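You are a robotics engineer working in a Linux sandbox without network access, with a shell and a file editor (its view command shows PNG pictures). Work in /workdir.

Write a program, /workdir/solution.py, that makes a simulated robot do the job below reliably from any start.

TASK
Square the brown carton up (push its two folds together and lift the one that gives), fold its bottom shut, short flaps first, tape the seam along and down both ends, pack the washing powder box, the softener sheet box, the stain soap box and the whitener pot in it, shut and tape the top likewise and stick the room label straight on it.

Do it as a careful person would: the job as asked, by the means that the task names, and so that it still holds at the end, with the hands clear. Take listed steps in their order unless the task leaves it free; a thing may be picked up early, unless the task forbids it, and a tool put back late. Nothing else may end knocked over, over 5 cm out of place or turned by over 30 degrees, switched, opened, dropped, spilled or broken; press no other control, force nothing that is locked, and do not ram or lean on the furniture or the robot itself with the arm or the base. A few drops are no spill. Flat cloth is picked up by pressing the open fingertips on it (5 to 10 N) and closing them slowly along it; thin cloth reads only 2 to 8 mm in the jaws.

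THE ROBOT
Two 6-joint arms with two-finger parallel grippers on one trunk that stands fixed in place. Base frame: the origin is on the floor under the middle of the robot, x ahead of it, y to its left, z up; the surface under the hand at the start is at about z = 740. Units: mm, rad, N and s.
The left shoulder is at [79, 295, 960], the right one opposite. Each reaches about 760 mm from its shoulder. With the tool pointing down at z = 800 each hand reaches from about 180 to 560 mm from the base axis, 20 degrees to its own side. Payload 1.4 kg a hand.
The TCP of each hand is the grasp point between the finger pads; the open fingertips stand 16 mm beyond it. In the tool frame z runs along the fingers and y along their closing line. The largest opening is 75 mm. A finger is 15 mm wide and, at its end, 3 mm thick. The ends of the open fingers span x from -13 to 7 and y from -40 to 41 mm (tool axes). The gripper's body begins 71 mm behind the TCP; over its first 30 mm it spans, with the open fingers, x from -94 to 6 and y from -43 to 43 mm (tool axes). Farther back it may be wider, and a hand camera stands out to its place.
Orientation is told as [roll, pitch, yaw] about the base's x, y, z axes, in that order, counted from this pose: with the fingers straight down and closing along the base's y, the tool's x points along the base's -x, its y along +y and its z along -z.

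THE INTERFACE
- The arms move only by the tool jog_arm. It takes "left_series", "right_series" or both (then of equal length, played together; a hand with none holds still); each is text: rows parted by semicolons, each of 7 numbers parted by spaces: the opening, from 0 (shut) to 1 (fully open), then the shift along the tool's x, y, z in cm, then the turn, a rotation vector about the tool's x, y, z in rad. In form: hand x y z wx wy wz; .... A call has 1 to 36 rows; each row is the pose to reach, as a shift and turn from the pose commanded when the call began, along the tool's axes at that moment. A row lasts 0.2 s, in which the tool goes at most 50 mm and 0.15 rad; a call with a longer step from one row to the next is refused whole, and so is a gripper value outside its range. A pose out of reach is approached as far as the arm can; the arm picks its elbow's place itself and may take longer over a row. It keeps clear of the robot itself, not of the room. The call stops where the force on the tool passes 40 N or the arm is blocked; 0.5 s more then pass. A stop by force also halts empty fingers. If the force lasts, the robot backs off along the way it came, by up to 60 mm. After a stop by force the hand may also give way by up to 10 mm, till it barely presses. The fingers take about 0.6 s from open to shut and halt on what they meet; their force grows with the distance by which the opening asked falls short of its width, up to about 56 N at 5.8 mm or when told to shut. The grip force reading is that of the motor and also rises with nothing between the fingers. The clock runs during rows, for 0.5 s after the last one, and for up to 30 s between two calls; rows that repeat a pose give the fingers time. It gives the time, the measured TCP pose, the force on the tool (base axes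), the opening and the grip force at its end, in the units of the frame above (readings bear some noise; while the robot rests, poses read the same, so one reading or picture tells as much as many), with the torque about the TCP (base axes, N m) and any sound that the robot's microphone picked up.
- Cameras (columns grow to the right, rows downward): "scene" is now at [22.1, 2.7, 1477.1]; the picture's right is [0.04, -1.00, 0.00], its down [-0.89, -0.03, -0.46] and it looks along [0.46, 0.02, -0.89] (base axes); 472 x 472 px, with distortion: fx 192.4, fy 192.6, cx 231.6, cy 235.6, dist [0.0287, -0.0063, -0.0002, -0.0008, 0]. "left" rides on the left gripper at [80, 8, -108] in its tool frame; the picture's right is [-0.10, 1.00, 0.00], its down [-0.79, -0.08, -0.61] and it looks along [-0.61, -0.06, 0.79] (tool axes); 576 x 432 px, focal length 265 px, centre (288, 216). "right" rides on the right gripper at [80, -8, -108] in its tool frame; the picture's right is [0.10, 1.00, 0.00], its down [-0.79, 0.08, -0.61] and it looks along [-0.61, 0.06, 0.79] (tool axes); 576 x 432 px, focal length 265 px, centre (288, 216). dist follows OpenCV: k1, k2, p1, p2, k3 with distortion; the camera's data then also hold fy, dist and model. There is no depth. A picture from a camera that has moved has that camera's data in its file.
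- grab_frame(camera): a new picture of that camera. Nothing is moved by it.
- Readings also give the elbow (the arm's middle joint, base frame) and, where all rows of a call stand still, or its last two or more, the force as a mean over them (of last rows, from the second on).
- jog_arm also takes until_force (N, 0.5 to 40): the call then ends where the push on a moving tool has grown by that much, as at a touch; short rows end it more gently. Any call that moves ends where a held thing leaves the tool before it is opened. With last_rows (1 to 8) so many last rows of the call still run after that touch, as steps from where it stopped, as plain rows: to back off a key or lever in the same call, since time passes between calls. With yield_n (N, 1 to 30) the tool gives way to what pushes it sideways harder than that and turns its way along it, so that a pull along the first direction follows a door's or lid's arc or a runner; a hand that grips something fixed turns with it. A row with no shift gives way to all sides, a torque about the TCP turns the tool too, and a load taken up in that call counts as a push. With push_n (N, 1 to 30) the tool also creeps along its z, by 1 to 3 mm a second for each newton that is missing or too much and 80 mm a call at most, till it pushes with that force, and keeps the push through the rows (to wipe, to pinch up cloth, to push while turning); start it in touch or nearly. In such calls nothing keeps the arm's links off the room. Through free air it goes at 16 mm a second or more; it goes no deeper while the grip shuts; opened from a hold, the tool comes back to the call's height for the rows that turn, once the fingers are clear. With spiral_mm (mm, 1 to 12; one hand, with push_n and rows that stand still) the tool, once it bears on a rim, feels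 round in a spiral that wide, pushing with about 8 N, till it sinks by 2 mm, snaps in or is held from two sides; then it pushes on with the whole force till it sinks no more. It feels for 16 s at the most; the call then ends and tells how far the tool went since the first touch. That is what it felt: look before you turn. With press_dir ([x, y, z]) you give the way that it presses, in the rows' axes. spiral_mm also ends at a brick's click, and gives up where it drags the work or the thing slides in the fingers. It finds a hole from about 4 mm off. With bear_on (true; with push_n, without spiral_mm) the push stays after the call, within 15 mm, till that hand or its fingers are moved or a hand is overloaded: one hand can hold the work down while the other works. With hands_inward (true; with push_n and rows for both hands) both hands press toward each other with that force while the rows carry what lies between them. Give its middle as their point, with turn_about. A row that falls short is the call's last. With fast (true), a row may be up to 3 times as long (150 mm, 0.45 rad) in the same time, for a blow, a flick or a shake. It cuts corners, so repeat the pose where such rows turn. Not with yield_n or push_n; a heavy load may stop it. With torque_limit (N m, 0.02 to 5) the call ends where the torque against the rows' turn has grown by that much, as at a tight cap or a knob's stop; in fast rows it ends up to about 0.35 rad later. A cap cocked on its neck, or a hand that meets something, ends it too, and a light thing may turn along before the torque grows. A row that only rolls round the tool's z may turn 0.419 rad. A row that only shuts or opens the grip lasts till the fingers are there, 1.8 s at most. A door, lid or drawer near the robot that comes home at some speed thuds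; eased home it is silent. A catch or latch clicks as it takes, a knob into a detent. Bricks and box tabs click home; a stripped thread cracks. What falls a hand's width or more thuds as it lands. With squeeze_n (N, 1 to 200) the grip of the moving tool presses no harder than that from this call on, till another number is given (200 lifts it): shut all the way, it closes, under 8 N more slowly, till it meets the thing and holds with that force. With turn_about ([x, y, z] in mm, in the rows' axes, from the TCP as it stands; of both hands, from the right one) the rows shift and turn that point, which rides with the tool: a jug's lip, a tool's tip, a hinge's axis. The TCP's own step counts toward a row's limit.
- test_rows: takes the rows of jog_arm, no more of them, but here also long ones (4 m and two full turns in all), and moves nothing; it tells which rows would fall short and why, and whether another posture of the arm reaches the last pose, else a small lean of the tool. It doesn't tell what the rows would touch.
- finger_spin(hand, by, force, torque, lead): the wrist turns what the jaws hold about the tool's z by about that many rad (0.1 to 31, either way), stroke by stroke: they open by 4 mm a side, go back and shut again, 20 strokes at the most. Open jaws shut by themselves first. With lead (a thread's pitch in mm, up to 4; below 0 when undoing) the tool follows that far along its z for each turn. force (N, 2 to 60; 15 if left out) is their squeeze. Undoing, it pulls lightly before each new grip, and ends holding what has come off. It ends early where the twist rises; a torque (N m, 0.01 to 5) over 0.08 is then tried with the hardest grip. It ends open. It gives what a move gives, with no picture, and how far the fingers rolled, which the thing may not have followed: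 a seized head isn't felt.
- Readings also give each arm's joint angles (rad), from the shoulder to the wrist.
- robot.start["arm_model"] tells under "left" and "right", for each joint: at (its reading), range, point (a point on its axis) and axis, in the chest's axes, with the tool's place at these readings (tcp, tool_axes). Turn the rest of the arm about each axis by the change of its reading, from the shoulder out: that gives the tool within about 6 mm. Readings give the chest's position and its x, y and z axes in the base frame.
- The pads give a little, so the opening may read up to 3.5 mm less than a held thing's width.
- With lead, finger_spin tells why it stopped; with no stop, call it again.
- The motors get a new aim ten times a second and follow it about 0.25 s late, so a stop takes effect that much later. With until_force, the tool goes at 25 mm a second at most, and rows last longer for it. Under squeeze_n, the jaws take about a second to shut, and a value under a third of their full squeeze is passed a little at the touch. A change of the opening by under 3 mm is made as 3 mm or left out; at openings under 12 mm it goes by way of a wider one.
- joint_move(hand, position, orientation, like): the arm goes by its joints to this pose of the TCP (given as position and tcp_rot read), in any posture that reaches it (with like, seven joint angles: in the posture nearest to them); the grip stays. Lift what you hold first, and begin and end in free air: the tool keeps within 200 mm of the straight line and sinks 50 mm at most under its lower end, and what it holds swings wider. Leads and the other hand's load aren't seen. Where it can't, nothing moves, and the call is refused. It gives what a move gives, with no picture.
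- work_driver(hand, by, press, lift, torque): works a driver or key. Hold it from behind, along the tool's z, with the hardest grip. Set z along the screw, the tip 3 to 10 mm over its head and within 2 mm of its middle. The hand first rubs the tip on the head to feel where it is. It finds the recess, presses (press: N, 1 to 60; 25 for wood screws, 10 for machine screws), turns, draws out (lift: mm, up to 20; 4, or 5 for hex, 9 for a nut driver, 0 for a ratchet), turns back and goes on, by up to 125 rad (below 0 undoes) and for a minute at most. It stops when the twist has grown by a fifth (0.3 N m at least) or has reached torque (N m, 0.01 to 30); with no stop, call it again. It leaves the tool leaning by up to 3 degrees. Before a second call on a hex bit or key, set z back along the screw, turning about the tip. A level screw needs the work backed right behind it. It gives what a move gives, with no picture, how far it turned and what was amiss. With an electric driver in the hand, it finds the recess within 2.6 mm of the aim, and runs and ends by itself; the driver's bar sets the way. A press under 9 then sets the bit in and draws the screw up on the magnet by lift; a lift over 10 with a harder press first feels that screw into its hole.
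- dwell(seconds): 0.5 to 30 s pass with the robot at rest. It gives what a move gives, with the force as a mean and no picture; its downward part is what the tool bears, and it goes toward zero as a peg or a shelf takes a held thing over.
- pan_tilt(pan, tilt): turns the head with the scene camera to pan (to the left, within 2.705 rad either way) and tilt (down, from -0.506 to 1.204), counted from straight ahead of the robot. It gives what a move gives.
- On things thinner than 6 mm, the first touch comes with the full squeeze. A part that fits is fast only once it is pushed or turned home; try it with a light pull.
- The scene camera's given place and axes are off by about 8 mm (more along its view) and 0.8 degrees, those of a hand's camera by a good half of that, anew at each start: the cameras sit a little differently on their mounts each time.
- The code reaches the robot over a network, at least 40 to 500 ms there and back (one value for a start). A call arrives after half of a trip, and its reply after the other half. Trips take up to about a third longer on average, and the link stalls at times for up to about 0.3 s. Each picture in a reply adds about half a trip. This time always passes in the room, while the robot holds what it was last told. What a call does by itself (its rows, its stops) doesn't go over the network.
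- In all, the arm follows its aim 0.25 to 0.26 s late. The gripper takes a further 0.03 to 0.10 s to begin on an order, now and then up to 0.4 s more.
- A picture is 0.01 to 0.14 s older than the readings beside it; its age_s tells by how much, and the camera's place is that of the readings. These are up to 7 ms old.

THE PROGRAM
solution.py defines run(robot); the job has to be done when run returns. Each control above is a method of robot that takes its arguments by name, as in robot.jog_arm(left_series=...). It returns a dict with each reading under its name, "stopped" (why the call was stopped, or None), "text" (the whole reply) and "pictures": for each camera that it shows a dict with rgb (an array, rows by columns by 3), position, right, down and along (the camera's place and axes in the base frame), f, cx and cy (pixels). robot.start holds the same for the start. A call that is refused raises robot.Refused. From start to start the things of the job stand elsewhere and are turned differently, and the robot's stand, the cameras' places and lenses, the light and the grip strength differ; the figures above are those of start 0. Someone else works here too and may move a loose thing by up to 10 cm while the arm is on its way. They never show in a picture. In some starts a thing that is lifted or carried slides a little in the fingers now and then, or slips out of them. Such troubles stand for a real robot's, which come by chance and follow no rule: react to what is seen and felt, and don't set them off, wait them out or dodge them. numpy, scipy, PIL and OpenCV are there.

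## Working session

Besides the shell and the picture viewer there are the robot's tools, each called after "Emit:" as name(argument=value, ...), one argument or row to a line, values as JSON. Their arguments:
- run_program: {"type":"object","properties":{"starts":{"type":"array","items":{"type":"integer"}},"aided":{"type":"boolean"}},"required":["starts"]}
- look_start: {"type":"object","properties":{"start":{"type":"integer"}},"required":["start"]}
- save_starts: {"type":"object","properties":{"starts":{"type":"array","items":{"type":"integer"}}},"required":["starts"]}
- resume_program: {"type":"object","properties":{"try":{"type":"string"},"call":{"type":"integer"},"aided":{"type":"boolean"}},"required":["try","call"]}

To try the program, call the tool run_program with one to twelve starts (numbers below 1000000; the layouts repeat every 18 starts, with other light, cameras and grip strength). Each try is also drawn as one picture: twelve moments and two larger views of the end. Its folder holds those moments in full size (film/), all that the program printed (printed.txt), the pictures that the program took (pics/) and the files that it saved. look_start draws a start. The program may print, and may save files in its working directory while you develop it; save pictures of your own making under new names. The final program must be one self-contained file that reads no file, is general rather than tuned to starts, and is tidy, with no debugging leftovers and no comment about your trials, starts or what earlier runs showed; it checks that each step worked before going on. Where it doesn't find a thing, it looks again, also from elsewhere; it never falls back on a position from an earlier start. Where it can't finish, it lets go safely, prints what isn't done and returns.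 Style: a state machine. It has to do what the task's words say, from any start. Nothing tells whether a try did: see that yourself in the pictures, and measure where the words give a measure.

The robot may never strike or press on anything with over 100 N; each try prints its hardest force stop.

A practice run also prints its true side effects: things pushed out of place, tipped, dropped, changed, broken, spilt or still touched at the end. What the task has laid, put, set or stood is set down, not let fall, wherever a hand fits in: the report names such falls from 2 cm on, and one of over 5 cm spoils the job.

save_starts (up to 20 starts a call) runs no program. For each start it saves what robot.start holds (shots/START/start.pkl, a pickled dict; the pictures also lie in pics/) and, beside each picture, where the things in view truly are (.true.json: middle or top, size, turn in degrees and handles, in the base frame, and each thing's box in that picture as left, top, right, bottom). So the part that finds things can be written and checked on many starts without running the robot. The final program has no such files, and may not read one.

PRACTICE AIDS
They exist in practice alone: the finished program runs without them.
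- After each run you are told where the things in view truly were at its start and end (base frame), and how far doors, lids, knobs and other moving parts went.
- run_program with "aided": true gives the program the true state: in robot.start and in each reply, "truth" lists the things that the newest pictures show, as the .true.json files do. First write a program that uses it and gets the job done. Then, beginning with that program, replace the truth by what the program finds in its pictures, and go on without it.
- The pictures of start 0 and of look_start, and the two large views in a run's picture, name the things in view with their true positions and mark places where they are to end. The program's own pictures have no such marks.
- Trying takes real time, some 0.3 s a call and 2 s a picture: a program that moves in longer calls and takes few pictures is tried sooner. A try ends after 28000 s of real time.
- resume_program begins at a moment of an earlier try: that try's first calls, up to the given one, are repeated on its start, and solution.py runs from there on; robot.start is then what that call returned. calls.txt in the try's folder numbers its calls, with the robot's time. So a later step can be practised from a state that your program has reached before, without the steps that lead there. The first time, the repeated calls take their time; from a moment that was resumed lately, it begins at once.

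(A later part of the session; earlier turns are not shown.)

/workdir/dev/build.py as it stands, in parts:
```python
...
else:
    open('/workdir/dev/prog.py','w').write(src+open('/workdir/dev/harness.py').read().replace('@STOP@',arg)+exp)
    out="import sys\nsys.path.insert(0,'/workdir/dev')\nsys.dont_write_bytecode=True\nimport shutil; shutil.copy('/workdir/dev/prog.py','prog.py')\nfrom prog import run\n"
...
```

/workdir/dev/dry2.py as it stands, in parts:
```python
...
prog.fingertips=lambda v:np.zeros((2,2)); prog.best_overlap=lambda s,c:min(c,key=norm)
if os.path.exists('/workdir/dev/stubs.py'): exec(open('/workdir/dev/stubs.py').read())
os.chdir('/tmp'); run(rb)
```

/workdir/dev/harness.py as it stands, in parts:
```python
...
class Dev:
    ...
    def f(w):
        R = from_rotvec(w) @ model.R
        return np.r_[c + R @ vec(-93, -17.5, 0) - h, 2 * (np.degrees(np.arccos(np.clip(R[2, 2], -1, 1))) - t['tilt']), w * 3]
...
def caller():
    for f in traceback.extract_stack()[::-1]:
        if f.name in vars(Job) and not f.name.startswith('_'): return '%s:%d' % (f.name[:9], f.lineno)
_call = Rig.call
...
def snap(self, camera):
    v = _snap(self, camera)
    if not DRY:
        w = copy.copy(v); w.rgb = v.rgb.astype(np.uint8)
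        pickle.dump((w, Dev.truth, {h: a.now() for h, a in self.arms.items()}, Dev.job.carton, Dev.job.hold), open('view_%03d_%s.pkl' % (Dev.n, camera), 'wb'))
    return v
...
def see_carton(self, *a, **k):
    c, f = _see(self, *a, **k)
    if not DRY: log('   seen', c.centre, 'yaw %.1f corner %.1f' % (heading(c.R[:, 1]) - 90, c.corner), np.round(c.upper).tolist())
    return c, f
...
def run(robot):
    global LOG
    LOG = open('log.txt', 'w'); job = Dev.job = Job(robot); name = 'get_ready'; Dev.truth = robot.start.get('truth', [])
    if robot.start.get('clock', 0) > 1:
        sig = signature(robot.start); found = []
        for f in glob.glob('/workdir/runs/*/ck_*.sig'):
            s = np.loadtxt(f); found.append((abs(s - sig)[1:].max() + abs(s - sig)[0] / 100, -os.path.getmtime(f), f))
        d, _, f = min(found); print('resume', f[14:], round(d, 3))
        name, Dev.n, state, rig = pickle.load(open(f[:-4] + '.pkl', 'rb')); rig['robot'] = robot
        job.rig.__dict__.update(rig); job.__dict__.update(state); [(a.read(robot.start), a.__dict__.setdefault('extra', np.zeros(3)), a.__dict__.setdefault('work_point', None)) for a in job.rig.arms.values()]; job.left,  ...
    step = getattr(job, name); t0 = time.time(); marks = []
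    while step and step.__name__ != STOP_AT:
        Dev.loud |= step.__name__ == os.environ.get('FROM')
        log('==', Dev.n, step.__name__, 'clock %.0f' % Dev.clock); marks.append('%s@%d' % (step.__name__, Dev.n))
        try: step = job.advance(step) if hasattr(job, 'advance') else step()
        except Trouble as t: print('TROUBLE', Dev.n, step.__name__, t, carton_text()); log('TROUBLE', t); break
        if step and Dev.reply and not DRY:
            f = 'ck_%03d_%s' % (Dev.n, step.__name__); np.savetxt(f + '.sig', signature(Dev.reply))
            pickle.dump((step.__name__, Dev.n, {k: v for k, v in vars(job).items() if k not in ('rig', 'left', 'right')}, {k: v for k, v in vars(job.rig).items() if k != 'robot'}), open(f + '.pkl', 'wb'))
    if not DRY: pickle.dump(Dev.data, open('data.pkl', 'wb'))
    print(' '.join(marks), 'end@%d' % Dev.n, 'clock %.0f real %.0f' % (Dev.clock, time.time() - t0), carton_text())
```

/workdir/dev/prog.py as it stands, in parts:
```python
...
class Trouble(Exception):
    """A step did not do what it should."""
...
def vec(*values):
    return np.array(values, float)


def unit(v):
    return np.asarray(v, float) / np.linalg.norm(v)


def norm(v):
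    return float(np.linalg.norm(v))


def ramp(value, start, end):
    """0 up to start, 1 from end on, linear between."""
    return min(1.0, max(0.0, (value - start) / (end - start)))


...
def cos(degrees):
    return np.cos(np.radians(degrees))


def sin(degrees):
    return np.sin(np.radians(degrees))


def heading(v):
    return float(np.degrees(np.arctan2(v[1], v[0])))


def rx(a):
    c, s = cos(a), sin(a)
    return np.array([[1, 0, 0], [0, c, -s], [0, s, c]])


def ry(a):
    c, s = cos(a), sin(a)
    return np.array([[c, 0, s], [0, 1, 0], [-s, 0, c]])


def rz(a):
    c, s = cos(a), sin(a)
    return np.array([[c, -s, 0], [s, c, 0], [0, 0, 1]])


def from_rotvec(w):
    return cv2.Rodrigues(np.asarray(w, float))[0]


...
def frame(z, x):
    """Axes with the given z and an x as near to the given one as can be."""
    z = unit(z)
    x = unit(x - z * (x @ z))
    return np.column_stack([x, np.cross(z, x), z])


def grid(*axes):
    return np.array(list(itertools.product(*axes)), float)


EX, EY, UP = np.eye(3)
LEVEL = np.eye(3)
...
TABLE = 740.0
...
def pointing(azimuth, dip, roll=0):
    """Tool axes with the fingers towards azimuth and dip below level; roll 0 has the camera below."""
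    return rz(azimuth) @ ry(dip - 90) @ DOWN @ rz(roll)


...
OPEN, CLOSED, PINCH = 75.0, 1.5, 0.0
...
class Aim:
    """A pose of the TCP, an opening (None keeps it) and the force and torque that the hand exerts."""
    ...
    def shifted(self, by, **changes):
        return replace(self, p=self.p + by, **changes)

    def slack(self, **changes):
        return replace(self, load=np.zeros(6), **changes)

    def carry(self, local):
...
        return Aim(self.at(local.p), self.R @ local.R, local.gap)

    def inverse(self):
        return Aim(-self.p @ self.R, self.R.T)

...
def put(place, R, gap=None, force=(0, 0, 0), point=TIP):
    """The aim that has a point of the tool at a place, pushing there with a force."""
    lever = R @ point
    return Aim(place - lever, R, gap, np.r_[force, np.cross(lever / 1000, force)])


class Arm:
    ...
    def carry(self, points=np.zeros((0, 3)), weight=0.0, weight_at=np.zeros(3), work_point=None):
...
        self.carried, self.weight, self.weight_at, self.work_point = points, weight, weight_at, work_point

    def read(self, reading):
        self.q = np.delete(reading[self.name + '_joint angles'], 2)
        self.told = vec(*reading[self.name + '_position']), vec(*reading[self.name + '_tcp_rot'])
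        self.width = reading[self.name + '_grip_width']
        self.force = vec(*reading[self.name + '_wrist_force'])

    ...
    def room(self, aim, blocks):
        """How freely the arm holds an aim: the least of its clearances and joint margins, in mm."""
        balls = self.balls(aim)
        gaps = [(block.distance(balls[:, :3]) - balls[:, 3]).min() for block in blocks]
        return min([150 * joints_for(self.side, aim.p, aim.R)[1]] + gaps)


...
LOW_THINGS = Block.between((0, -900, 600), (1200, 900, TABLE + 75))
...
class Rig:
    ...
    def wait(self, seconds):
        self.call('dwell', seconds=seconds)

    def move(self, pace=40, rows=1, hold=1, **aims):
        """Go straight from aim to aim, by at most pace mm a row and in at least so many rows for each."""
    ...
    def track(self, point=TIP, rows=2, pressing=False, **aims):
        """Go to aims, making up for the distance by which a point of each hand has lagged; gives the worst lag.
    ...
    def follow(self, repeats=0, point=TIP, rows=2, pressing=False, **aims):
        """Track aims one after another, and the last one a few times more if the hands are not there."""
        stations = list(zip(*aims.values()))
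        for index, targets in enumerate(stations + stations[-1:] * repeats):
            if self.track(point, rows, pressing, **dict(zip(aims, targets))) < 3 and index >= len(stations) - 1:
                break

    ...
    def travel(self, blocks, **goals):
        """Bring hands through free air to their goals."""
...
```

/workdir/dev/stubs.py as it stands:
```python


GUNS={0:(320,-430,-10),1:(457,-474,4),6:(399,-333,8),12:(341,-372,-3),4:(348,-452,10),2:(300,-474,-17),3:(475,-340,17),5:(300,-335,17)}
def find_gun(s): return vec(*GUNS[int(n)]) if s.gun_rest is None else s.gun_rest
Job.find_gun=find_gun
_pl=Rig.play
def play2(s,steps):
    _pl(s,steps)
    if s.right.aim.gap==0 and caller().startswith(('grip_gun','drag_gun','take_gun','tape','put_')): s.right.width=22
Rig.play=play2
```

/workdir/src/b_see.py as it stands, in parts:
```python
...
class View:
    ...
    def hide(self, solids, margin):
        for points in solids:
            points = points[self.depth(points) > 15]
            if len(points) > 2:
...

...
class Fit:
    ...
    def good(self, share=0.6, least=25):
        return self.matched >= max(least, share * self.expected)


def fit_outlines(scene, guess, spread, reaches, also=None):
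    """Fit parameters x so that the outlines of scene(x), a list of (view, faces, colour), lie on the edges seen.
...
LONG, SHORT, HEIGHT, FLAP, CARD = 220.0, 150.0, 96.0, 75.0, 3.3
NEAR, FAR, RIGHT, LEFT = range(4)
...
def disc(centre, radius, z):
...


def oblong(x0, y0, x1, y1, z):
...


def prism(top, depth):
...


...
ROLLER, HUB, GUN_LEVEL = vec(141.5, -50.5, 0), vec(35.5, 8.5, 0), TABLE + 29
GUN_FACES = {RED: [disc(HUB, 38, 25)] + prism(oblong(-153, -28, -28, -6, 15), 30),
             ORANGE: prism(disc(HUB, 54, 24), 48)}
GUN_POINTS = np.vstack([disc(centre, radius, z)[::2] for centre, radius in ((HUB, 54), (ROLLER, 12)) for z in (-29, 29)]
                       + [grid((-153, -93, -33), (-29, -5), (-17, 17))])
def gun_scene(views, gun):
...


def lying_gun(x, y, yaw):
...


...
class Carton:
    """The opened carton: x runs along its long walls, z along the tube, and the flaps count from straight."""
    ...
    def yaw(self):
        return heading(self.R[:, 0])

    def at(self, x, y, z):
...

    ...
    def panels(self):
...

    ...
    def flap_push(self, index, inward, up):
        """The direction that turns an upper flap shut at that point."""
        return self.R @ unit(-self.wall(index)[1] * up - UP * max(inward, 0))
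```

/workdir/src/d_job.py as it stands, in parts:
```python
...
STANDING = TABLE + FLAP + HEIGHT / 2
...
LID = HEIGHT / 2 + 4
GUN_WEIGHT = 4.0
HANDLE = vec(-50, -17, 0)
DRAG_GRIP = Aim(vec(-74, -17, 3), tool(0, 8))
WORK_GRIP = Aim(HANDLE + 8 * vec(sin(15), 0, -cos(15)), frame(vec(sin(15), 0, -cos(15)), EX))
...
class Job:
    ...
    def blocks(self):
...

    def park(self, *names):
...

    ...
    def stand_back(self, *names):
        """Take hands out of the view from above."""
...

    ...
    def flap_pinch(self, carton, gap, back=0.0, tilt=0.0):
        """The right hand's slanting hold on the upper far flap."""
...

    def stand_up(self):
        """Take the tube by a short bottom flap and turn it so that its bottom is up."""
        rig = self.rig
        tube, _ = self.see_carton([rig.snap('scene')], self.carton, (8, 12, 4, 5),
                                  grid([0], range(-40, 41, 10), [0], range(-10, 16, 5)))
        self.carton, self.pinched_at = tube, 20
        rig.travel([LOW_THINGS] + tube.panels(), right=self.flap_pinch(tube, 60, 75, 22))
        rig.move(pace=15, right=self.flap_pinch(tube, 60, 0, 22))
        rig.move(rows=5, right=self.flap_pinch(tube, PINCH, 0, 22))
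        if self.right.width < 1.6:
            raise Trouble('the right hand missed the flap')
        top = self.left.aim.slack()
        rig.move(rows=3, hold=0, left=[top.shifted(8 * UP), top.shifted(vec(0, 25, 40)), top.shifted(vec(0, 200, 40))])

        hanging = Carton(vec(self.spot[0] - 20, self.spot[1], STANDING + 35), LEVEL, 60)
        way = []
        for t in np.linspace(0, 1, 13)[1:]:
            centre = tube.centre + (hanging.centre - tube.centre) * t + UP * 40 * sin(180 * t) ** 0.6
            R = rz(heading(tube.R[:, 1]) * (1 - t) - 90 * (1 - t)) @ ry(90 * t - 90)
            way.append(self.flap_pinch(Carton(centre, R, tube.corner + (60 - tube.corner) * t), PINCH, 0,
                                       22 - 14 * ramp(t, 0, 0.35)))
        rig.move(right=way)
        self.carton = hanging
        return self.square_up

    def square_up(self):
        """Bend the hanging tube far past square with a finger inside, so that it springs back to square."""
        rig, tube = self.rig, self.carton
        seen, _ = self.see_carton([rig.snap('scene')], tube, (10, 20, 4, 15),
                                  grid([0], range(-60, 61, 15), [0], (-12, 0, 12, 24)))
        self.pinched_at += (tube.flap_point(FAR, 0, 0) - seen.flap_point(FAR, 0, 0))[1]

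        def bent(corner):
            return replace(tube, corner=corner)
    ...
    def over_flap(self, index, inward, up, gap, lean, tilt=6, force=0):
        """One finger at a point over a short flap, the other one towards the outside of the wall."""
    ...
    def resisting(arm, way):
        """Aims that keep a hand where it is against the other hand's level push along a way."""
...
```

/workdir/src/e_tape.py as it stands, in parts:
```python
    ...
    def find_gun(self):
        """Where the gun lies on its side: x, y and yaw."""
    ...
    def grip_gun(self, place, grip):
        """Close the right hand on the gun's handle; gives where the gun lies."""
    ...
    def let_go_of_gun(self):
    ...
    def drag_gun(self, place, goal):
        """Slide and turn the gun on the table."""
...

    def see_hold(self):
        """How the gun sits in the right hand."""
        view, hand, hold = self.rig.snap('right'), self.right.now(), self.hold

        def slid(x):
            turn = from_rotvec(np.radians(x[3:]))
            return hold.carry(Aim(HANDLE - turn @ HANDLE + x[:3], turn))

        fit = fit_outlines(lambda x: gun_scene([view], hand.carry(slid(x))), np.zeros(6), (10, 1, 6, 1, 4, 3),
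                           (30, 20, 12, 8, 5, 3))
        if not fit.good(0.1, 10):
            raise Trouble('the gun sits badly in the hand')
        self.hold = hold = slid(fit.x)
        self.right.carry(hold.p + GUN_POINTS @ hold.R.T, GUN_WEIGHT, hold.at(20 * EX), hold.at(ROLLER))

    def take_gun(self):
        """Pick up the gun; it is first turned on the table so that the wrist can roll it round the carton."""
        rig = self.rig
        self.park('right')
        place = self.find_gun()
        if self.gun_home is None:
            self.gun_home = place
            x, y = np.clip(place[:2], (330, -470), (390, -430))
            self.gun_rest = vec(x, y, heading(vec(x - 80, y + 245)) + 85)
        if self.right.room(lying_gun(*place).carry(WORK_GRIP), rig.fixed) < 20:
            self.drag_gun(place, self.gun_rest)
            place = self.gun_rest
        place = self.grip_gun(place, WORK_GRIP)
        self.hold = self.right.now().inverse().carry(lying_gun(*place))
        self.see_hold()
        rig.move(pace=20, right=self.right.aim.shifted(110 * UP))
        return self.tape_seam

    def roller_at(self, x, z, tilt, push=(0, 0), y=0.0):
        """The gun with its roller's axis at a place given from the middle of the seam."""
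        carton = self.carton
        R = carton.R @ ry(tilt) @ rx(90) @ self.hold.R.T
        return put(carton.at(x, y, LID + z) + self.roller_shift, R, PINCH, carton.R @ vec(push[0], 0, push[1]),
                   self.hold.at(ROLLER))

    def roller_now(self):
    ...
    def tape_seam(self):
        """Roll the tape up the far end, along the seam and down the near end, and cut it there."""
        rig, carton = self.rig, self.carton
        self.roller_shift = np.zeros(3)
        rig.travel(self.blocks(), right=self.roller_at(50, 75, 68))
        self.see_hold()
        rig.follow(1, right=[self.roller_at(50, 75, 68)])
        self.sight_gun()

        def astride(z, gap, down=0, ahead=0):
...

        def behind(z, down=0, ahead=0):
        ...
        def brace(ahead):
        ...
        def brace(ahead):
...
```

```bash
cd /workdir && python - <<'E'
def sub(f,a,b,n=1):
    s=open(f).read(); assert s.count(a)>=1,(f,a); open(f,'w').write(s.replace(a,b,n))
T='src/e_tape.py'; J='src/d_job.py'; S='src/b_see.py'
sub(S,"[disc(HUB, 38, 25)] + prism(oblong(-153, -28, -28, -6, 15), 30)","[disc(HUB, 37, 23.5)] + prism(oblong(-152, -27.7, -27, -6.3, 17.5), 35)")
sub(S,"- UP * max(inward, 0))","- UP * inward)")
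s=open(T).read()
a=s.index("    def see_hold"); 
s=s[:a]+'''    def see_hold(self):
        """Find how the gun sits in the right hand."""
        view, hand = self.rig.snap('right'), self.right.now()

        def slid(x):
            turn = from_rotvec(np.radians(x[3:]))
            return WORK_GRIP.inverse().carry(Aim(HANDLE - turn @ HANDLE + x[:3], turn))

        fit = fit_outlines(lambda x: gun_scene([view], hand.carry(slid(x))), np.zeros(6), (10, 1, 6, 1, 3, 3),
                           (45, 30, 20, 12, 8, 5, 3))
        if not fit.good(0.3, 15):
            raise Trouble('the gun sits badly in the hand')
        self.hold = hold = slid(fit.x)
        self.right.carry(hold.p + GUN_POINTS @ hold.R.T, GUN_WEIGHT, hold.at(20 * EX), hold.at(ROLLER))

    def take_gun(self):
        """Pick up the gun; it is first turned on the table so that the wrist can roll it round the carton."""
        rig = self.rig
        self.park('right')
        place = self.find_gun()
        if self.gun_home is None:
            self.gun_home = place
            x, y = np.clip(place[:2], (330, -470), (390, -430))
            self.gun_rest = vec(x, y, heading(vec(x - 80, y + 245)) + 85)
        if self.right.room(lying_gun(*place).carry(WORK_GRIP), rig.fixed) < 20:
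            self.drag_gun(place, self.gun_rest)
            place = self.gun_rest
        self.grip_gun(place, WORK_GRIP)
        self.see_hold()
        rig.move(pace=20, right=self.right.aim.shifted(110 * UP))
        return self.tape_seam

    def lay_gun_down(self):
        rig = self.rig
        aim = replace(lying_gun(*self.gun_rest).carry(self.hold.inverse()), gap=PINCH)
        rig.travel(self.blocks(), right=aim.shifted(100 * UP))
        rig.move(pace=20, hold=0, right=aim.shifted(20 * UP))
        rig.move(rows=4, right=replace(aim, load=np.r_[-5 * UP, 0, 0, 0]))
        self.let_go_of_gun()
        return self.return_gun if self.packed else self.tip_over

    def return_gun(self):
        self.drag_gun(self.gun_rest, self.gun_home)
        return None

    # ------------------------------------------------------------ taping

    def roller_at(self, place, push=np.zeros(3), tilt=None):
        """The gun with its roller's axis at a place given from the middle of the seam."""
        carton, (x, _, z) = self.carton, place
        if tilt is None:
            tilt = np.interp(x, (-124, -100, 50, 110, 124), (36, 39, 70, 76, 82)) + max(0, -z) / 10 * (x > 0)
        R, push = carton.R @ ry(tilt) @ rx(90), carton.R @ push
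        lever = R @ (ROLLER - HANDLE)
        self.give = np.cross(np.cross(lever, push), lever) / 1000 / GRIP_STIFFNESS
        return put(carton.at(*(place + LID * UP + self.roller_shift)) + self.give, R @ self.hold.R.T, PINCH, push,
                   self.hold.at(ROLLER))

    def roller_now(self):
        place = self.right.now().at(self.hold.at(ROLLER)) - self.give
        return (place - self.carton.centre) @ self.carton.R - LID * UP - self.roller_shift

    def steer(self, place, push=np.zeros(3), tilt=None, rows=2):
        """One step with the gun, while the left hand takes up its push along the seam."""
        aims = dict(right=self.roller_at(place, push, tilt))
        if self.brace:
            aims['left'] = self.brace(-0.8 * push[0])
            self.left.extra = np.zeros(3)
        self.rig.track(rows=rows, pressing=True, **aims)
        if self.right.width < 15:
            raise Trouble('the gun slipped out of the hand')
        return self.roller_now()

    def hover(self, *places):
        """Take the roller through the air."""
        for place in places:
            now = self.steer(vec(*place))
        for _ in range(2):
            if norm(now - places[-1]) > 5:
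                now = self.steer(vec(*places[-1]))

    def press_on(self, place, inward):
        self.steer(place, 2.5 * inward)
        return self.steer(place, TAPE_PRESS * inward, rows=3)

    def roll(self, start, end, inward):
        """Roll tape on from start to end, and more slowly near the end."""
        way, length, gone = unit(end - start), norm(end - start), 0
        for _ in range(int(length / 11) + 3):
            gone = min(length, gone + (22 if length - gone > 45 else 11))
            now = self.steer(start + gone * way, TAPE_PRESS * inward + 1.2 * way)
            if any('snap' in sound for sound in self.rig.heard):
                raise Trouble('the tape tore')
            if (now - end) @ way > -4 or (now - end) @ inward > 25:
                return now
        raise Trouble('the roller does not get on')

    def ease(self, back):
        """Take the load off the roller where it is."""
        self.right.extra = np.zeros(3)
        return self.steer(self.roller_now() + 3 * back, rows=5)

    def sight_gun(self):
        """Find the carton anew, and compare the gun's place in the same picture with where the arm has it."""
        view, gun = self.rig.snap('scene'), self.right.now().carry(self.hold).shifted(-self.give)
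        behind = copy.deepcopy(view)
        behind.hide([gun.p + GUN_POINTS @ gun.R.T], 3)
        carton, fit = self.see_carton([behind], self.carton, (8, 5, 3, 0.01))
        if fit.good(0.4):
            self.carton = carton
        fit = fit_outlines(lambda x: gun_scene([view], gun.shifted(carton.R @ x)), np.zeros(3), (5, 7, 4), (5, 3, 3))
        if fit.good(0.35, 15):
            self.roller_shift[:2] = -fit.x[:2]

    def tape_seam(self):
        """Roll the tape up the far end, along the seam and down the near end, and cut it there."""
        rig, end = self.rig, LONG / 2 + 14

        def astride(z, gap, down=0, ahead=0):
            carton = self.carton
            return put(carton.at(-78, 0, LID + z), pointing(carton.yaw, 52), gap, carton.R @ vec(ahead, 0, -down))

        def behind(z, down=0, ahead=0):
            carton = self.carton
            return put(carton.at(70, 0, LID + z), pointing(carton.yaw - 75, 50), CLOSED,
                       carton.R @ vec(ahead, 0, -down))

        self.roller_shift, self.brace, rig.heard = np.zeros(3), None, []
        rig.travel(self.blocks(), right=self.roller_at(vec(50, 0, 75)))
        self.see_hold()
        rig.travel(self.blocks(), left=astride(80, 60))
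        rig.follow(1, left=[astride(45, 60), astride(30, 56, 4), astride(15, 44, 9), astride(0, 38, 15)], pressing=True)
        self.carton = replace(self.carton, upper=(90, 90, 90, 90))

        rig.move(hold=0, right=[self.roller_at(vec(end + 24, 0, 30), tilt=74), self.roller_at(vec(end + 24, 0, -20))])
        self.hover((end + 18, 0, -50), (end + 10, 0, -50))
        self.brace = lambda ahead: astride(0, 38, 15, ahead)
        start = vec(end, 0, min(-50, self.press_on(vec(end, 0, -52), -EX)[2]))
        self.roller_shift[0] += np.clip(self.roll(start, vec(end, 0, -13), -EX)[0] - end, -15, 15)
        self.ease(-UP)
        self.brace = None
        self.hover((end + 5, 0, 2), (end, 0, 18), (100, 0, 19))

        self.roller_shift[2] += np.clip(self.press_on(vec(100, 0, 12), -UP)[2] - 12, -15, 15)
        self.roll(vec(100, 0, 12), vec(50, 0, 12), -UP)
        rig.move(rows=3, left=[astride(0, 38), astride(35, 38)])
        rig.move(left=astride(45, 38).shifted(190 * EY))
        self.stand_back('left')
        self.roller_shift[2] += self.roll(vec(50, 0, 12), vec(-40, 0, 12), -UP)[2] - 12
        self.sight_gun()
        rig.travel(self.blocks(), left=behind(50))
        rig.follow(1, left=[behind(15), behind(0, 15)], pressing=True)
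        now = self.roll(self.roller_now() * (1, 0, 0) + 12 * UP, vec(-98, 0, 12), -UP)
        self.roller_shift[2] += np.clip(now[2] - 12, -6, 6)
        if self.ease(EX)[2] > 0:
            self.hover((-end + 8, 0, 18), (-end - 6, 0, 8), (-end - 7, 0, -13))
        else:
            self.hover((-end - 7, 0, -13))

        self.brace = lambda ahead: behind(0, 15, ahead)
        self.press_on(vec(-end, 0, -13), EX)
        self.roll(vec(-end, 0, -13), vec(-end, 0, -54), EX)
        for tilt in range(44, 75, 5):
            self.steer(vec(-end, 0, -54), TAPE_PRESS * EX, tilt)
            if any('snap' in sound for sound in rig.heard):
                break
        self.right.extra = np.zeros(3)
        self.steer(vec(-end - 3, 0, -50), tilt=tilt, rows=4)
        self.brace = None
        rig.move(hold=0, right=[self.roller_at(vec(-end - 18, 0, -40), tilt=60),
                                self.roller_at(vec(-end - 18, 0, 45), tilt=65)])
        rig.move(left=[behind(0), behind(60)])
        self.stand_back('left')
        if not any('snap' in sound for sound in rig.heard):
            raise Trouble('the tape was not cut')
        return self.lay_gun_down
'''
open(T,'w').write(s)
sub(J,"GUN_WEIGHT = 4.0","GUN_WEIGHT, GRIP_STIFFNESS, TAPE_PRESS = 4.0, 35.0, 8.0")
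sub(J,"""        self.roller_shift = np.zeros(3)
""","""        self.roller_shift, self.give = np.zeros(3), np.zeros(3)
        self.brace = None
        self.packed = []
""")
open('src/f_turn.py','w').write('''
    # ------------------------------------------------------------ turning the carton over

    def look_at_carton(self):
        self.carton, fit = self.see_carton([self.rig.snap('scene')], self.carton, (20, 20, 10, 0.01),
                                           grid((-30, 0, 30), (-30, 0, 30), (-12, 0, 12), [0]))
        if not fit.good(0.4):
            raise Trouble('the carton is not as it should be')

    def clamp(self, centre, yaw, pitch, out=0, force=0):
        """Both hands on the middles of the long walls; the open left hand keeps the carton from turning."""
        aims = {}
        for name, arm in self.rig.arms.items():
            side = rz(yaw) @ EY * arm.side
            R = rz(yaw) @ ry(pitch - 62) @ frame(vec(0, -arm.side * cos(42), -sin(42)), UP)
            aims[name] = put(centre + side * (SHORT / 2 + 6 + out), R, OPEN if arm.side > 0 else CLOSED, -force * side)
        return aims

    def tip_over(self):
        """Take the carton between both hands and stand it on its far end, with its open top towards the robot."""
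        rig = self.rig
        self.park('right')
        self.look_at_carton()
        centre, yaw = self.carton.centre, self.carton.yaw
        goal = vec(*self.spot[:2], TABLE + LONG / 2 + CARD)
        high = vec(*goal[:2], STANDING + 60)
        rig.travel(self.blocks(), **self.clamp(centre + 70 * UP, yaw, 15, 60))
        rig.move(hold=0, **self.clamp(centre, yaw, 0, 25))
        rig.follow(1, **{name: [aim] for name, aim in self.clamp(centre, yaw, 0, 10).items()})
        for station, rows in (((centre, yaw, 0, 0, 2), 3), ((centre, yaw, 0, 0, CLAMP_FORCE), 3),
                              (((centre + high) / 2, yaw / 2, 0, 0, CLAMP_FORCE), 3),
                              *(((high, 0, pitch, 0, CLAMP_FORCE), 3) for pitch in range(0, 91, 15)),
                              ((goal + 25 * UP, 0, 90, 0, CLAMP_FORCE), 4), ((goal - 6 * UP, 0, 90, 0, CLAMP_FORCE), 4)):
            rig.track(rows=rows, pressing=True, **self.clamp(*station))
        rig.move(rows=4, hold=0, **self.clamp(goal, 0, 90, 2))
        rig.move(rows=3, hold=0, **self.clamp(goal + 10 * UP, 0, 90, 40))
        rig.move(hold=0, **self.clamp(goal + 80 * UP, 0, 60, 80))
        self.carton = Carton(goal, ry(-90), lower=(90, 90, 90, 90))
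        self.stand_back()
        self.look_at_carton()
        return self.turn_upright

    def turn_upright(self):
        """Take the carton by its upper flap and set it down on its taped bottom."""
        rig, tube = self.rig, self.carton
        self.take_upper_flap(tube)
        upright = replace(tube, centre=vec(*self.spot[:2], TABLE + LID), R=LEVEL)
        self.swing_up(tube, replace(upright, centre=upright.centre + 35 * UP))
        rig.move(pace=15, right=self.flap_pinch(upright, PINCH))
        self.carton = upright
        self.look_at_carton()
        return self.bend_near_flap_out

    def bend_near_flap_out(self):
        """Bend the near flap outward, so that the hand's camera has room over the carton."""
        rig = self.rig
        rig.travel(self.blocks(), left=self.over_flap(NEAR, 35, 105, CLOSED, -8))
        rig.move(left=self.over_flap(NEAR, 30, 56, CLOSED, -8), hold=0)
        way = [self.over_flap(NEAR, inward, up, CLOSED, -8, 6, -force) for inward, up, force in
               ((8, 56, 0), (-10, 55, 2), (-26, 49, 3), (-39, 39, 4), (-49, 24, 4), (-54, 6, 4), (-54, -12, 4))]
        rig.follow(left=way, right=self.resisting(self.right, way), repeats=1)
        rig.wait(3)
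        rig.move(pace=25, left=[self.over_flap(NEAR, -45, 35, CLOSED, -8), self.over_flap(NEAR, -20, 105, CLOSED, -8)])
        self.carton = replace(self.carton, upper=(-55, 0, 0, 0))
        self.let_go_of_flap()
        self.stand_back()
        self.look_at_carton()
        return None
''')
sub(J,"HANDLE = vec","CLAMP_FORCE = 5.5\nHANDLE = vec")
s=open(J).read()
a=s.index("    def stand_up(self)"); b=s.index("    def square_up")
s=s[:a]+'''    def take_upper_flap(self, tube):
        """Pinch the flap that points at the robot from the top of the carton, which stands on an end."""
        rig, self.pinched_at = self.rig, 20
        rig.travel([LOW_THINGS] + tube.panels(), right=self.flap_pinch(tube, 60, 75, 22))
        rig.move(pace=15, right=self.flap_pinch(tube, 60, 0, 22))
        rig.move(rows=5, right=self.flap_pinch(tube, PINCH, 0, 22))
        if self.right.width < 1.6:
            raise Trouble('the right hand missed the flap')

    def swing_up(self, tube, hanging):
        """Turn the carton by a quarter turn, so that the flap in the right hand points up."""
        way = []
        for t in np.linspace(0, 1, 13)[1:]:
            centre = tube.centre + (hanging.centre - tube.centre) * t + UP * 40 * sin(180 * t) ** 0.6
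            R = rz(tube.yaw * (1 - t) + hanging.yaw * t) @ ry(90 * t - 90)
            way.append(self.flap_pinch(Carton(centre, R, tube.corner + (hanging.corner - tube.corner) * t), PINCH, 0,
                                       22 - 14 * ramp(t, 0, 0.35)))
        self.rig.move(right=way)
        self.carton = hanging

    def let_go_of_flap(self):
        hold = replace(self.right.now(), gap=30)
        self.rig.move(rows=3, right=hold)
        self.rig.move(hold=0, right=hold.shifted(-75 * hold.R[:, 2]))

    def stand_up(self):
        """Take the tube by a short bottom flap and turn it so that its bottom is up."""
        tube, _ = self.see_carton([self.rig.snap('scene')], self.carton, (8, 12, 4, 5),
                                  grid([0], range(-40, 41, 10), [0], range(-10, 16, 5)))
        self.carton = tube
        self.take_upper_flap(tube)
        top = self.left.aim.slack()
        self.rig.move(rows=3, hold=0, left=[top.shifted(by) for by in (8 * UP, vec(0, 25, 40), vec(0, 200, 40))])
        self.swing_up(tube, Carton(vec(self.spot[0] - 20, self.spot[1], STANDING + 35), LEVEL, 60))
        return self.square_up

'''+s[b:]
open(J,'w').write(s)
sub(S,"return heading(self.R[:, 0])","return heading(self.R[:, 1]) - 90")
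sub('dev/harness.py',"for k, v in vars(job).items() if k not in ('rig', 'left', 'right')","for k, v in vars(job).items() if k not in ('rig', 'left', 'right', 'brace')")
sub('dev/stubs.py',"'tape','put_')","'tape','lay_','steer','return_g')")
sub('dev/harness.py',"""    for f in traceback.extract_stack()[::-1]:
        if f.name in vars(Job) and""","""    for f in traceback.extract_stack()[::-1]:
        if f.name in vars(Job) and f.name not in ('steer',) and""")
sub('dev/stubs.py',"'steer',","'hover','roll','press_on','ease',")
E
python dev/build.py && for n in 0; do echo == $n; FROM=take_gun python dev/dry2.py $n 2>&1 | tail -50 ; done
```

```text
== 0
    plan take_uppe:1165 ['right'] spare -2
    tape_seam:1500 arms 47
    tape_seam:1505 arms 30
    tape_seam:1506 arms 26
    tape_seam:1506 arms 28
    roll:1445 arms 45
    tape_seam:1518 arms 52
TROUBLE 222 tape_seam the tape was not cut  
get_ready@0 calibrate@6 place_flat@40 open_carton@49 stand_up@75 square_up@82 fold_short_flaps@92 fold_long_flaps@125 take_gun@138 tape_seam@156 end@222 clock 436 real 5  
```

```bash
cd /workdir && wc src/* && cat src/a_core.py
```

```text
  301  1498 10876 src/a_core.py
  338  1953 15111 src/b_see.py
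  215  1197 10809 src/c_rig.py
  445  2876 24457 src/d_job.py
  231  1222 11148 src/e_tape.py
   68   434  3799 src/f_turn.py
    6    13   101 src/z_run.py
 1604  9193 76301 total
"""Square, fold, tape, pack, shut, tape and label a carton with two arms.

Lengths are in mm, forces in N, joint angles in rad and all other angles in degrees.
"""
import copy
import itertools
from collections import Counter
from dataclasses import dataclass, field, replace

import cv2
import numpy as np
from scipy.ndimage import gaussian_filter1d, map_coordinates


class Trouble(Exception):
    """A step did not do what it should."""


# ---------------------------------------------------------------- geometry

def vec(*values):
    return np.array(values, float)


def unit(v):
    return np.asarray(v, float) / np.linalg.norm(v)


def norm(v):
    return float(np.linalg.norm(v))


def ramp(value, start, end):
    """0 up to start, 1 from end on, linear between."""
    return min(1.0, max(0.0, (value - start) / (end - start)))


def wrap(degrees, period=360):
    return (degrees + period / 2) % period - period / 2


def cos(degrees):
    return np.cos(np.radians(degrees))


def sin(degrees):
    return np.sin(np.radians(degrees))


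def heading(v):
    return float(np.degrees(np.arctan2(v[1], v[0])))


def rx(a):
    c, s = cos(a), sin(a)
    return np.array([[1, 0, 0], [0, c, -s], [0, s, c]])


def ry(a):
    c, s = cos(a), sin(a)
    return np.array([[c, 0, s], [0, 1, 0], [-s, 0, c]])


def rz(a):
    c, s = cos(a), sin(a)
    return np.array([[c, -s, 0], [s, c, 0], [0, 0, 1]])


def from_rotvec(w):
    return cv2.Rodrigues(np.asarray(w, float))[0]


def to_rotvec(R):
    return cv2.Rodrigues(np.ascontiguousarray(R))[0].ravel()


def frame(z, x):
    """Axes with the given z and an x as near to the given one as can be."""
    z = unit(z)
    x = unit(x - z * (x @ z))
    return np.column_stack([x, np.cross(z, x), z])


def grid(*axes):
    return np.array(list(itertools.product(*axes)), float)


EX, EY, UP = np.eye(3)
LEVEL = np.eye(3)
DOWN = np.diag([-1.0, 1.0, -1.0])
TABLE = 740.0


def tool(roll=0, pitch=0, yaw=0):
    return rz(yaw) @ ry(pitch) @ rx(roll) @ DOWN


def pointing(azimuth, dip, roll=0):
    """Tool axes with the fingers towards azimuth and dip below level; roll 0 has the camera below."""
    return rz(azimuth) @ ry(dip - 90) @ DOWN @ rz(roll)


# ---------------------------------------------------------------- arms

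JOINT_LOW = vec(-2.58, -1.535, 0.035, -1.535, 0.035, -2.059)
JOINT_HIGH = vec(3.019, 2.059, 3.054, 1.535, 3.106, 2.059)
STIFFNESS = vec(80, 80, 80, 11, 11, 11)
FRICTION = vec(7, 17, 18, 18, 17, 19) / 1000
PLAY = vec(3, 1, 0, 0, 2, 2.7) / 1000
UPPER_ARM, FOREARM, FOREARM_RISE, WRIST_DROP = 264, 245, 60, 74
WRIST_TO_TCP = vec(44, 0, 166.3)
TIP = vec(0, 0, 16)
OPEN, CLOSED, PINCH = 75.0, 1.5, 0.0


def finger(gap, side=1):
    """The end of one finger's pad in the tool frame."""
    return vec(0, side * gap / 2, 16)


def chain(side, q):
    """The joints' places and axes, the TCP and the tool's axes at joint angles q."""
    a = np.degrees(q)
    swing = rz(-side * a[0])
    base = vec(60, 300 * side, 960)
    shoulder = base + 20 * swing[:, 0]
    elbow = shoulder + swing @ ry(a[1]) @ vec(0, 0, UPPER_ARM)
    fore = elbow + swing @ ry(a[1] + a[2] - 90) @ vec(FOREARM, 0, FOREARM_RISE)
    link = swing @ ry(a[1] + a[2] + a[3] - 180)
    wrist = fore - WRIST_DROP * link[:, 2]
    hand = link @ rx(side * (a[4] - 90))
    R = hand @ rz(side * a[5]) @ DOWN
    places = np.array([base, shoulder, elbow, fore, wrist, wrist])
    axes = np.array([-side * UP, swing[:, 1], swing[:, 1], swing[:, 1], side * link[:, 0], side * hand[:, 2]])
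    return places, axes, wrist + R @ WRIST_TO_TCP, R


def joints_for(side, p, R):
    """Joint angles for a tool pose, and how far they stay from their limits."""
    wrist = p - R @ WRIST_TO_TCP - vec(60, 300 * side, 960)
    swing = heading(wrist)
    local = rz(-swing) @ R
    tilt = np.arcsin(np.clip(local[1, 2], -1, 1))
    pitch = np.arctan2(-local[0, 2], -local[2, 2])
    rest = (ry(np.degrees(pitch)) @ rx(np.degrees(tilt))).T @ local @ DOWN
    out = np.hypot(wrist[0], wrist[1]) - 20 + WRIST_DROP * np.sin(pitch)
    up = wrist[2] + WRIST_DROP * np.cos(pitch)
    span, lower = np.hypot(out, up), np.hypot(FOREARM, FOREARM_RISE)
    bend = np.arccos(np.clip((span ** 2 - UPPER_ARM ** 2 - lower ** 2) / (2 * UPPER_ARM * lower), -1, 1))
    shoulder = np.arctan2(out, up) - np.arctan2(lower * np.sin(bend), UPPER_ARM + lower * np.cos(bend))
    elbow = bend - np.arctan2(FOREARM, FOREARM_RISE)
    q = vec(-side * np.radians(swing), shoulder, elbow + np.pi / 2, pitch - shoulder - elbow + np.pi / 2,
            side * tilt + np.pi / 2, side * np.arctan2(rest[1, 0], rest[0, 0]))
    return q, min((q - JOINT_LOW).min(), (JOINT_HIGH - q).min(), (UPPER_ARM + lower - span) / 60)


@dataclass
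class Aim:
    """A pose of the TCP, an opening (None keeps it) and the force and torque that the hand exerts."""
    p: np.ndarray
    R: np.ndarray
    gap: float = None
    load: np.ndarray = field(default_factory=lambda: np.zeros(6))

    def at(self, point):
        return self.p + self.R @ point

    def shifted(self, by, **changes):
        return replace(self, p=self.p + by, **changes)

    def slack(self, **changes):
        return replace(self, load=np.zeros(6), **changes)

    def carry(self, local):
        """A pose that is given in this one's frame."""
        return Aim(self.at(local.p), self.R @ local.R, local.gap)

    def inverse(self):
        return Aim(-self.p @ self.R, self.R.T)

    def towards(self, other, t):
        R = self.R @ from_rotvec(to_rotvec(self.R.T @ other.R) * t)
        return Aim(self.p + (other.p - self.p) * t, R, other.gap, self.load + (other.load - self.load) * t)


def put(place, R, gap=None, force=(0, 0, 0), point=TIP):
    """The aim that has a point of the tool at a place, pushing there with a force."""
    lever = R @ point
    return Aim(place - lever, R, gap, np.r_[force, np.cross(lever / 1000, force)])


class Arm:
    """One arm: its calibration, and the commands that make its soft joints go where they should."""

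    def __init__(self, name, side, reading):
        self.name, self.side = name, side
        self.offset, self.mount = np.zeros(6), np.zeros(6)
        self.friction = FRICTION.copy()
        self.way = np.zeros(6)
        self.extra = np.zeros(3)
        self.carry()
        self.read(reading)
        self.start_afresh(self.width)

    def carry(self, points=np.zeros((0, 3)), weight=0.0, weight_at=np.zeros(3), work_point=None):
        """Note what the hand holds, in the tool's frame."""
        self.carried, self.weight, self.weight_at, self.work_point = points, weight, weight_at, work_point

    def read(self, reading):
        self.q = np.delete(reading[self.name + '_joint angles'], 2)
        self.told = vec(*reading[self.name + '_position']), vec(*reading[self.name + '_tcp_rot'])
        self.width = reading[self.name + '_grip_width']
        self.force = vec(*reading[self.name + '_wrist_force'])

    def start_afresh(self, gap):
        """Take the pose that is read as the one that is commanded."""
        self.sent = self.told[0], tool(*np.degrees(self.told[1]))
        self.aim = replace(self.now(), gap=gap)
        self.turned_at = self.q + self.offset

    def now(self):
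        _, _, p, R = chain(self.side, self.q + self.offset - PLAY * self.way)
        return Aim(p, R, self.width)

    def command(self, aim):
        """The pose to ask for so that the hand truly gets to the aim, against load and friction."""
        q = joints_for(self.side, aim.p, aim.R)[0]
        places, axes, _, _ = chain(self.side, q)
        moments = (np.cross(aim.p - places, aim.load[:3]) / 1000 + aim.load[3:]
                   + np.cross(aim.at(self.weight_at) - places, self.weight * UP) / 1000)
        q = q + (axes * moments).sum(1) / STIFFNESS
        gone = q - self.turned_at
        moved = (gone * self.way > 0) | (np.abs(gone) > 0.003)
        self.way = np.where(moved, np.sign(gone), self.way)
        self.turned_at = np.where(moved, q, self.turned_at)
        q = q - self.offset + (0.9 * self.friction + PLAY) * self.way
        return chain(self.side, np.clip(q, JOINT_LOW + 0.005, JOINT_HIGH - 0.005))[2:]

    def camera(self):
        return vec(80, 8 * self.side, -108)

    def hand_parts(self, aim):
        """Convex sets of points that enclose the fingers, the body, the wrist and the camera."""
        half = (self.width if aim.gap is None else aim.gap) / 2
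        parts = [FINGER * (1, s, 1) + (0, s * half, 0) for s in (1, -1)]
        parts += [BODY, WRIST, CAMERA_BOX + self.camera()]
        if len(self.carried):
            parts.append(self.carried)
        return [aim.p + part @ aim.R.T for part in parts]

    def link_balls(self, aim):
        q = joints_for(self.side, aim.p, aim.R)[0]
        places = chain(self.side, q)[0]
        return np.vstack([np.column_stack([np.linspace(places[i], places[i + 1], 7), np.full(7, radius)])
                          for i, radius in ((1, 42), (2, 36), (3, 36))])

    def balls(self, aim):
        """The arm as balls: x, y, z and radius. The part at the shoulder is left out."""
        hand = np.vstack(self.hand_parts(aim))
        return np.vstack([self.link_balls(aim)[3:], np.column_stack([hand, np.zeros(len(hand))])])

    def room(self, aim, blocks):
        """How freely the arm holds an aim: the least of its clearances and joint margins, in mm."""
        balls = self.balls(aim)
        gaps = [(block.distance(balls[:, :3]) - balls[:, 3]).min() for block in blocks]
        return min([150 * joints_for(self.side, aim.p, aim.R)[1]] + gaps)


FINGER = np.array([(x, y, z) for z in (16, 5, -12, -30, -55, -71) for k in [min(1, (16 - z) / 71)]
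                   for x in (7, -3 - 27 * k, -13 - 52 * k) for y in (0, 3 + 22 * k)])
BODY = grid((-94, -44, 6), (-43, 0, 43), (-101, -86, -71))
WRIST = np.array([(-44 + 33 * cos(a), 33 * sin(a), z) for a in range(0, 360, 45) for z in (-120, -145, -170, -195)])
CAMERA_BOX = np.vstack([grid((-15, 15), (-15, 15), (-28, 0)) @ ry(-38).T, [(-25, 0, -10), (-50, 0, -17)]])


@dataclass
class Block:
    """A box that the arms keep away from."""
    centre: np.ndarray
    R: np.ndarray
    half: np.ndarray

    @staticmethod
    def between(low, high):
        low, high = vec(*low), vec(*high)
        return Block((low + high) / 2, LEVEL, (high - low) / 2)

    def distance(self, points):
        d = np.abs((points - self.centre) @ self.R) - self.half
        return np.linalg.norm(np.maximum(d, 0), axis=1) + np.minimum(d.max(1), 0)


PLATFORM = Block.between((-300, -430, 600), (152, 430, 892))
MAST = Block.between((-85, -35, 890), (5, 35, 1600))
TABLE_TOP = Block.between((0, -900, 600), (1200, 900, TABLE))
LOW_THINGS = Block.between((0, -900, 600), (1200, 900, TABLE + 75))


def ball_gap(a, b):
    return (np.linalg.norm(a[:, None, :3] - b[None, :, :3], axis=2) - a[:, None, 3] - b[None, :, 3]).min()
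```

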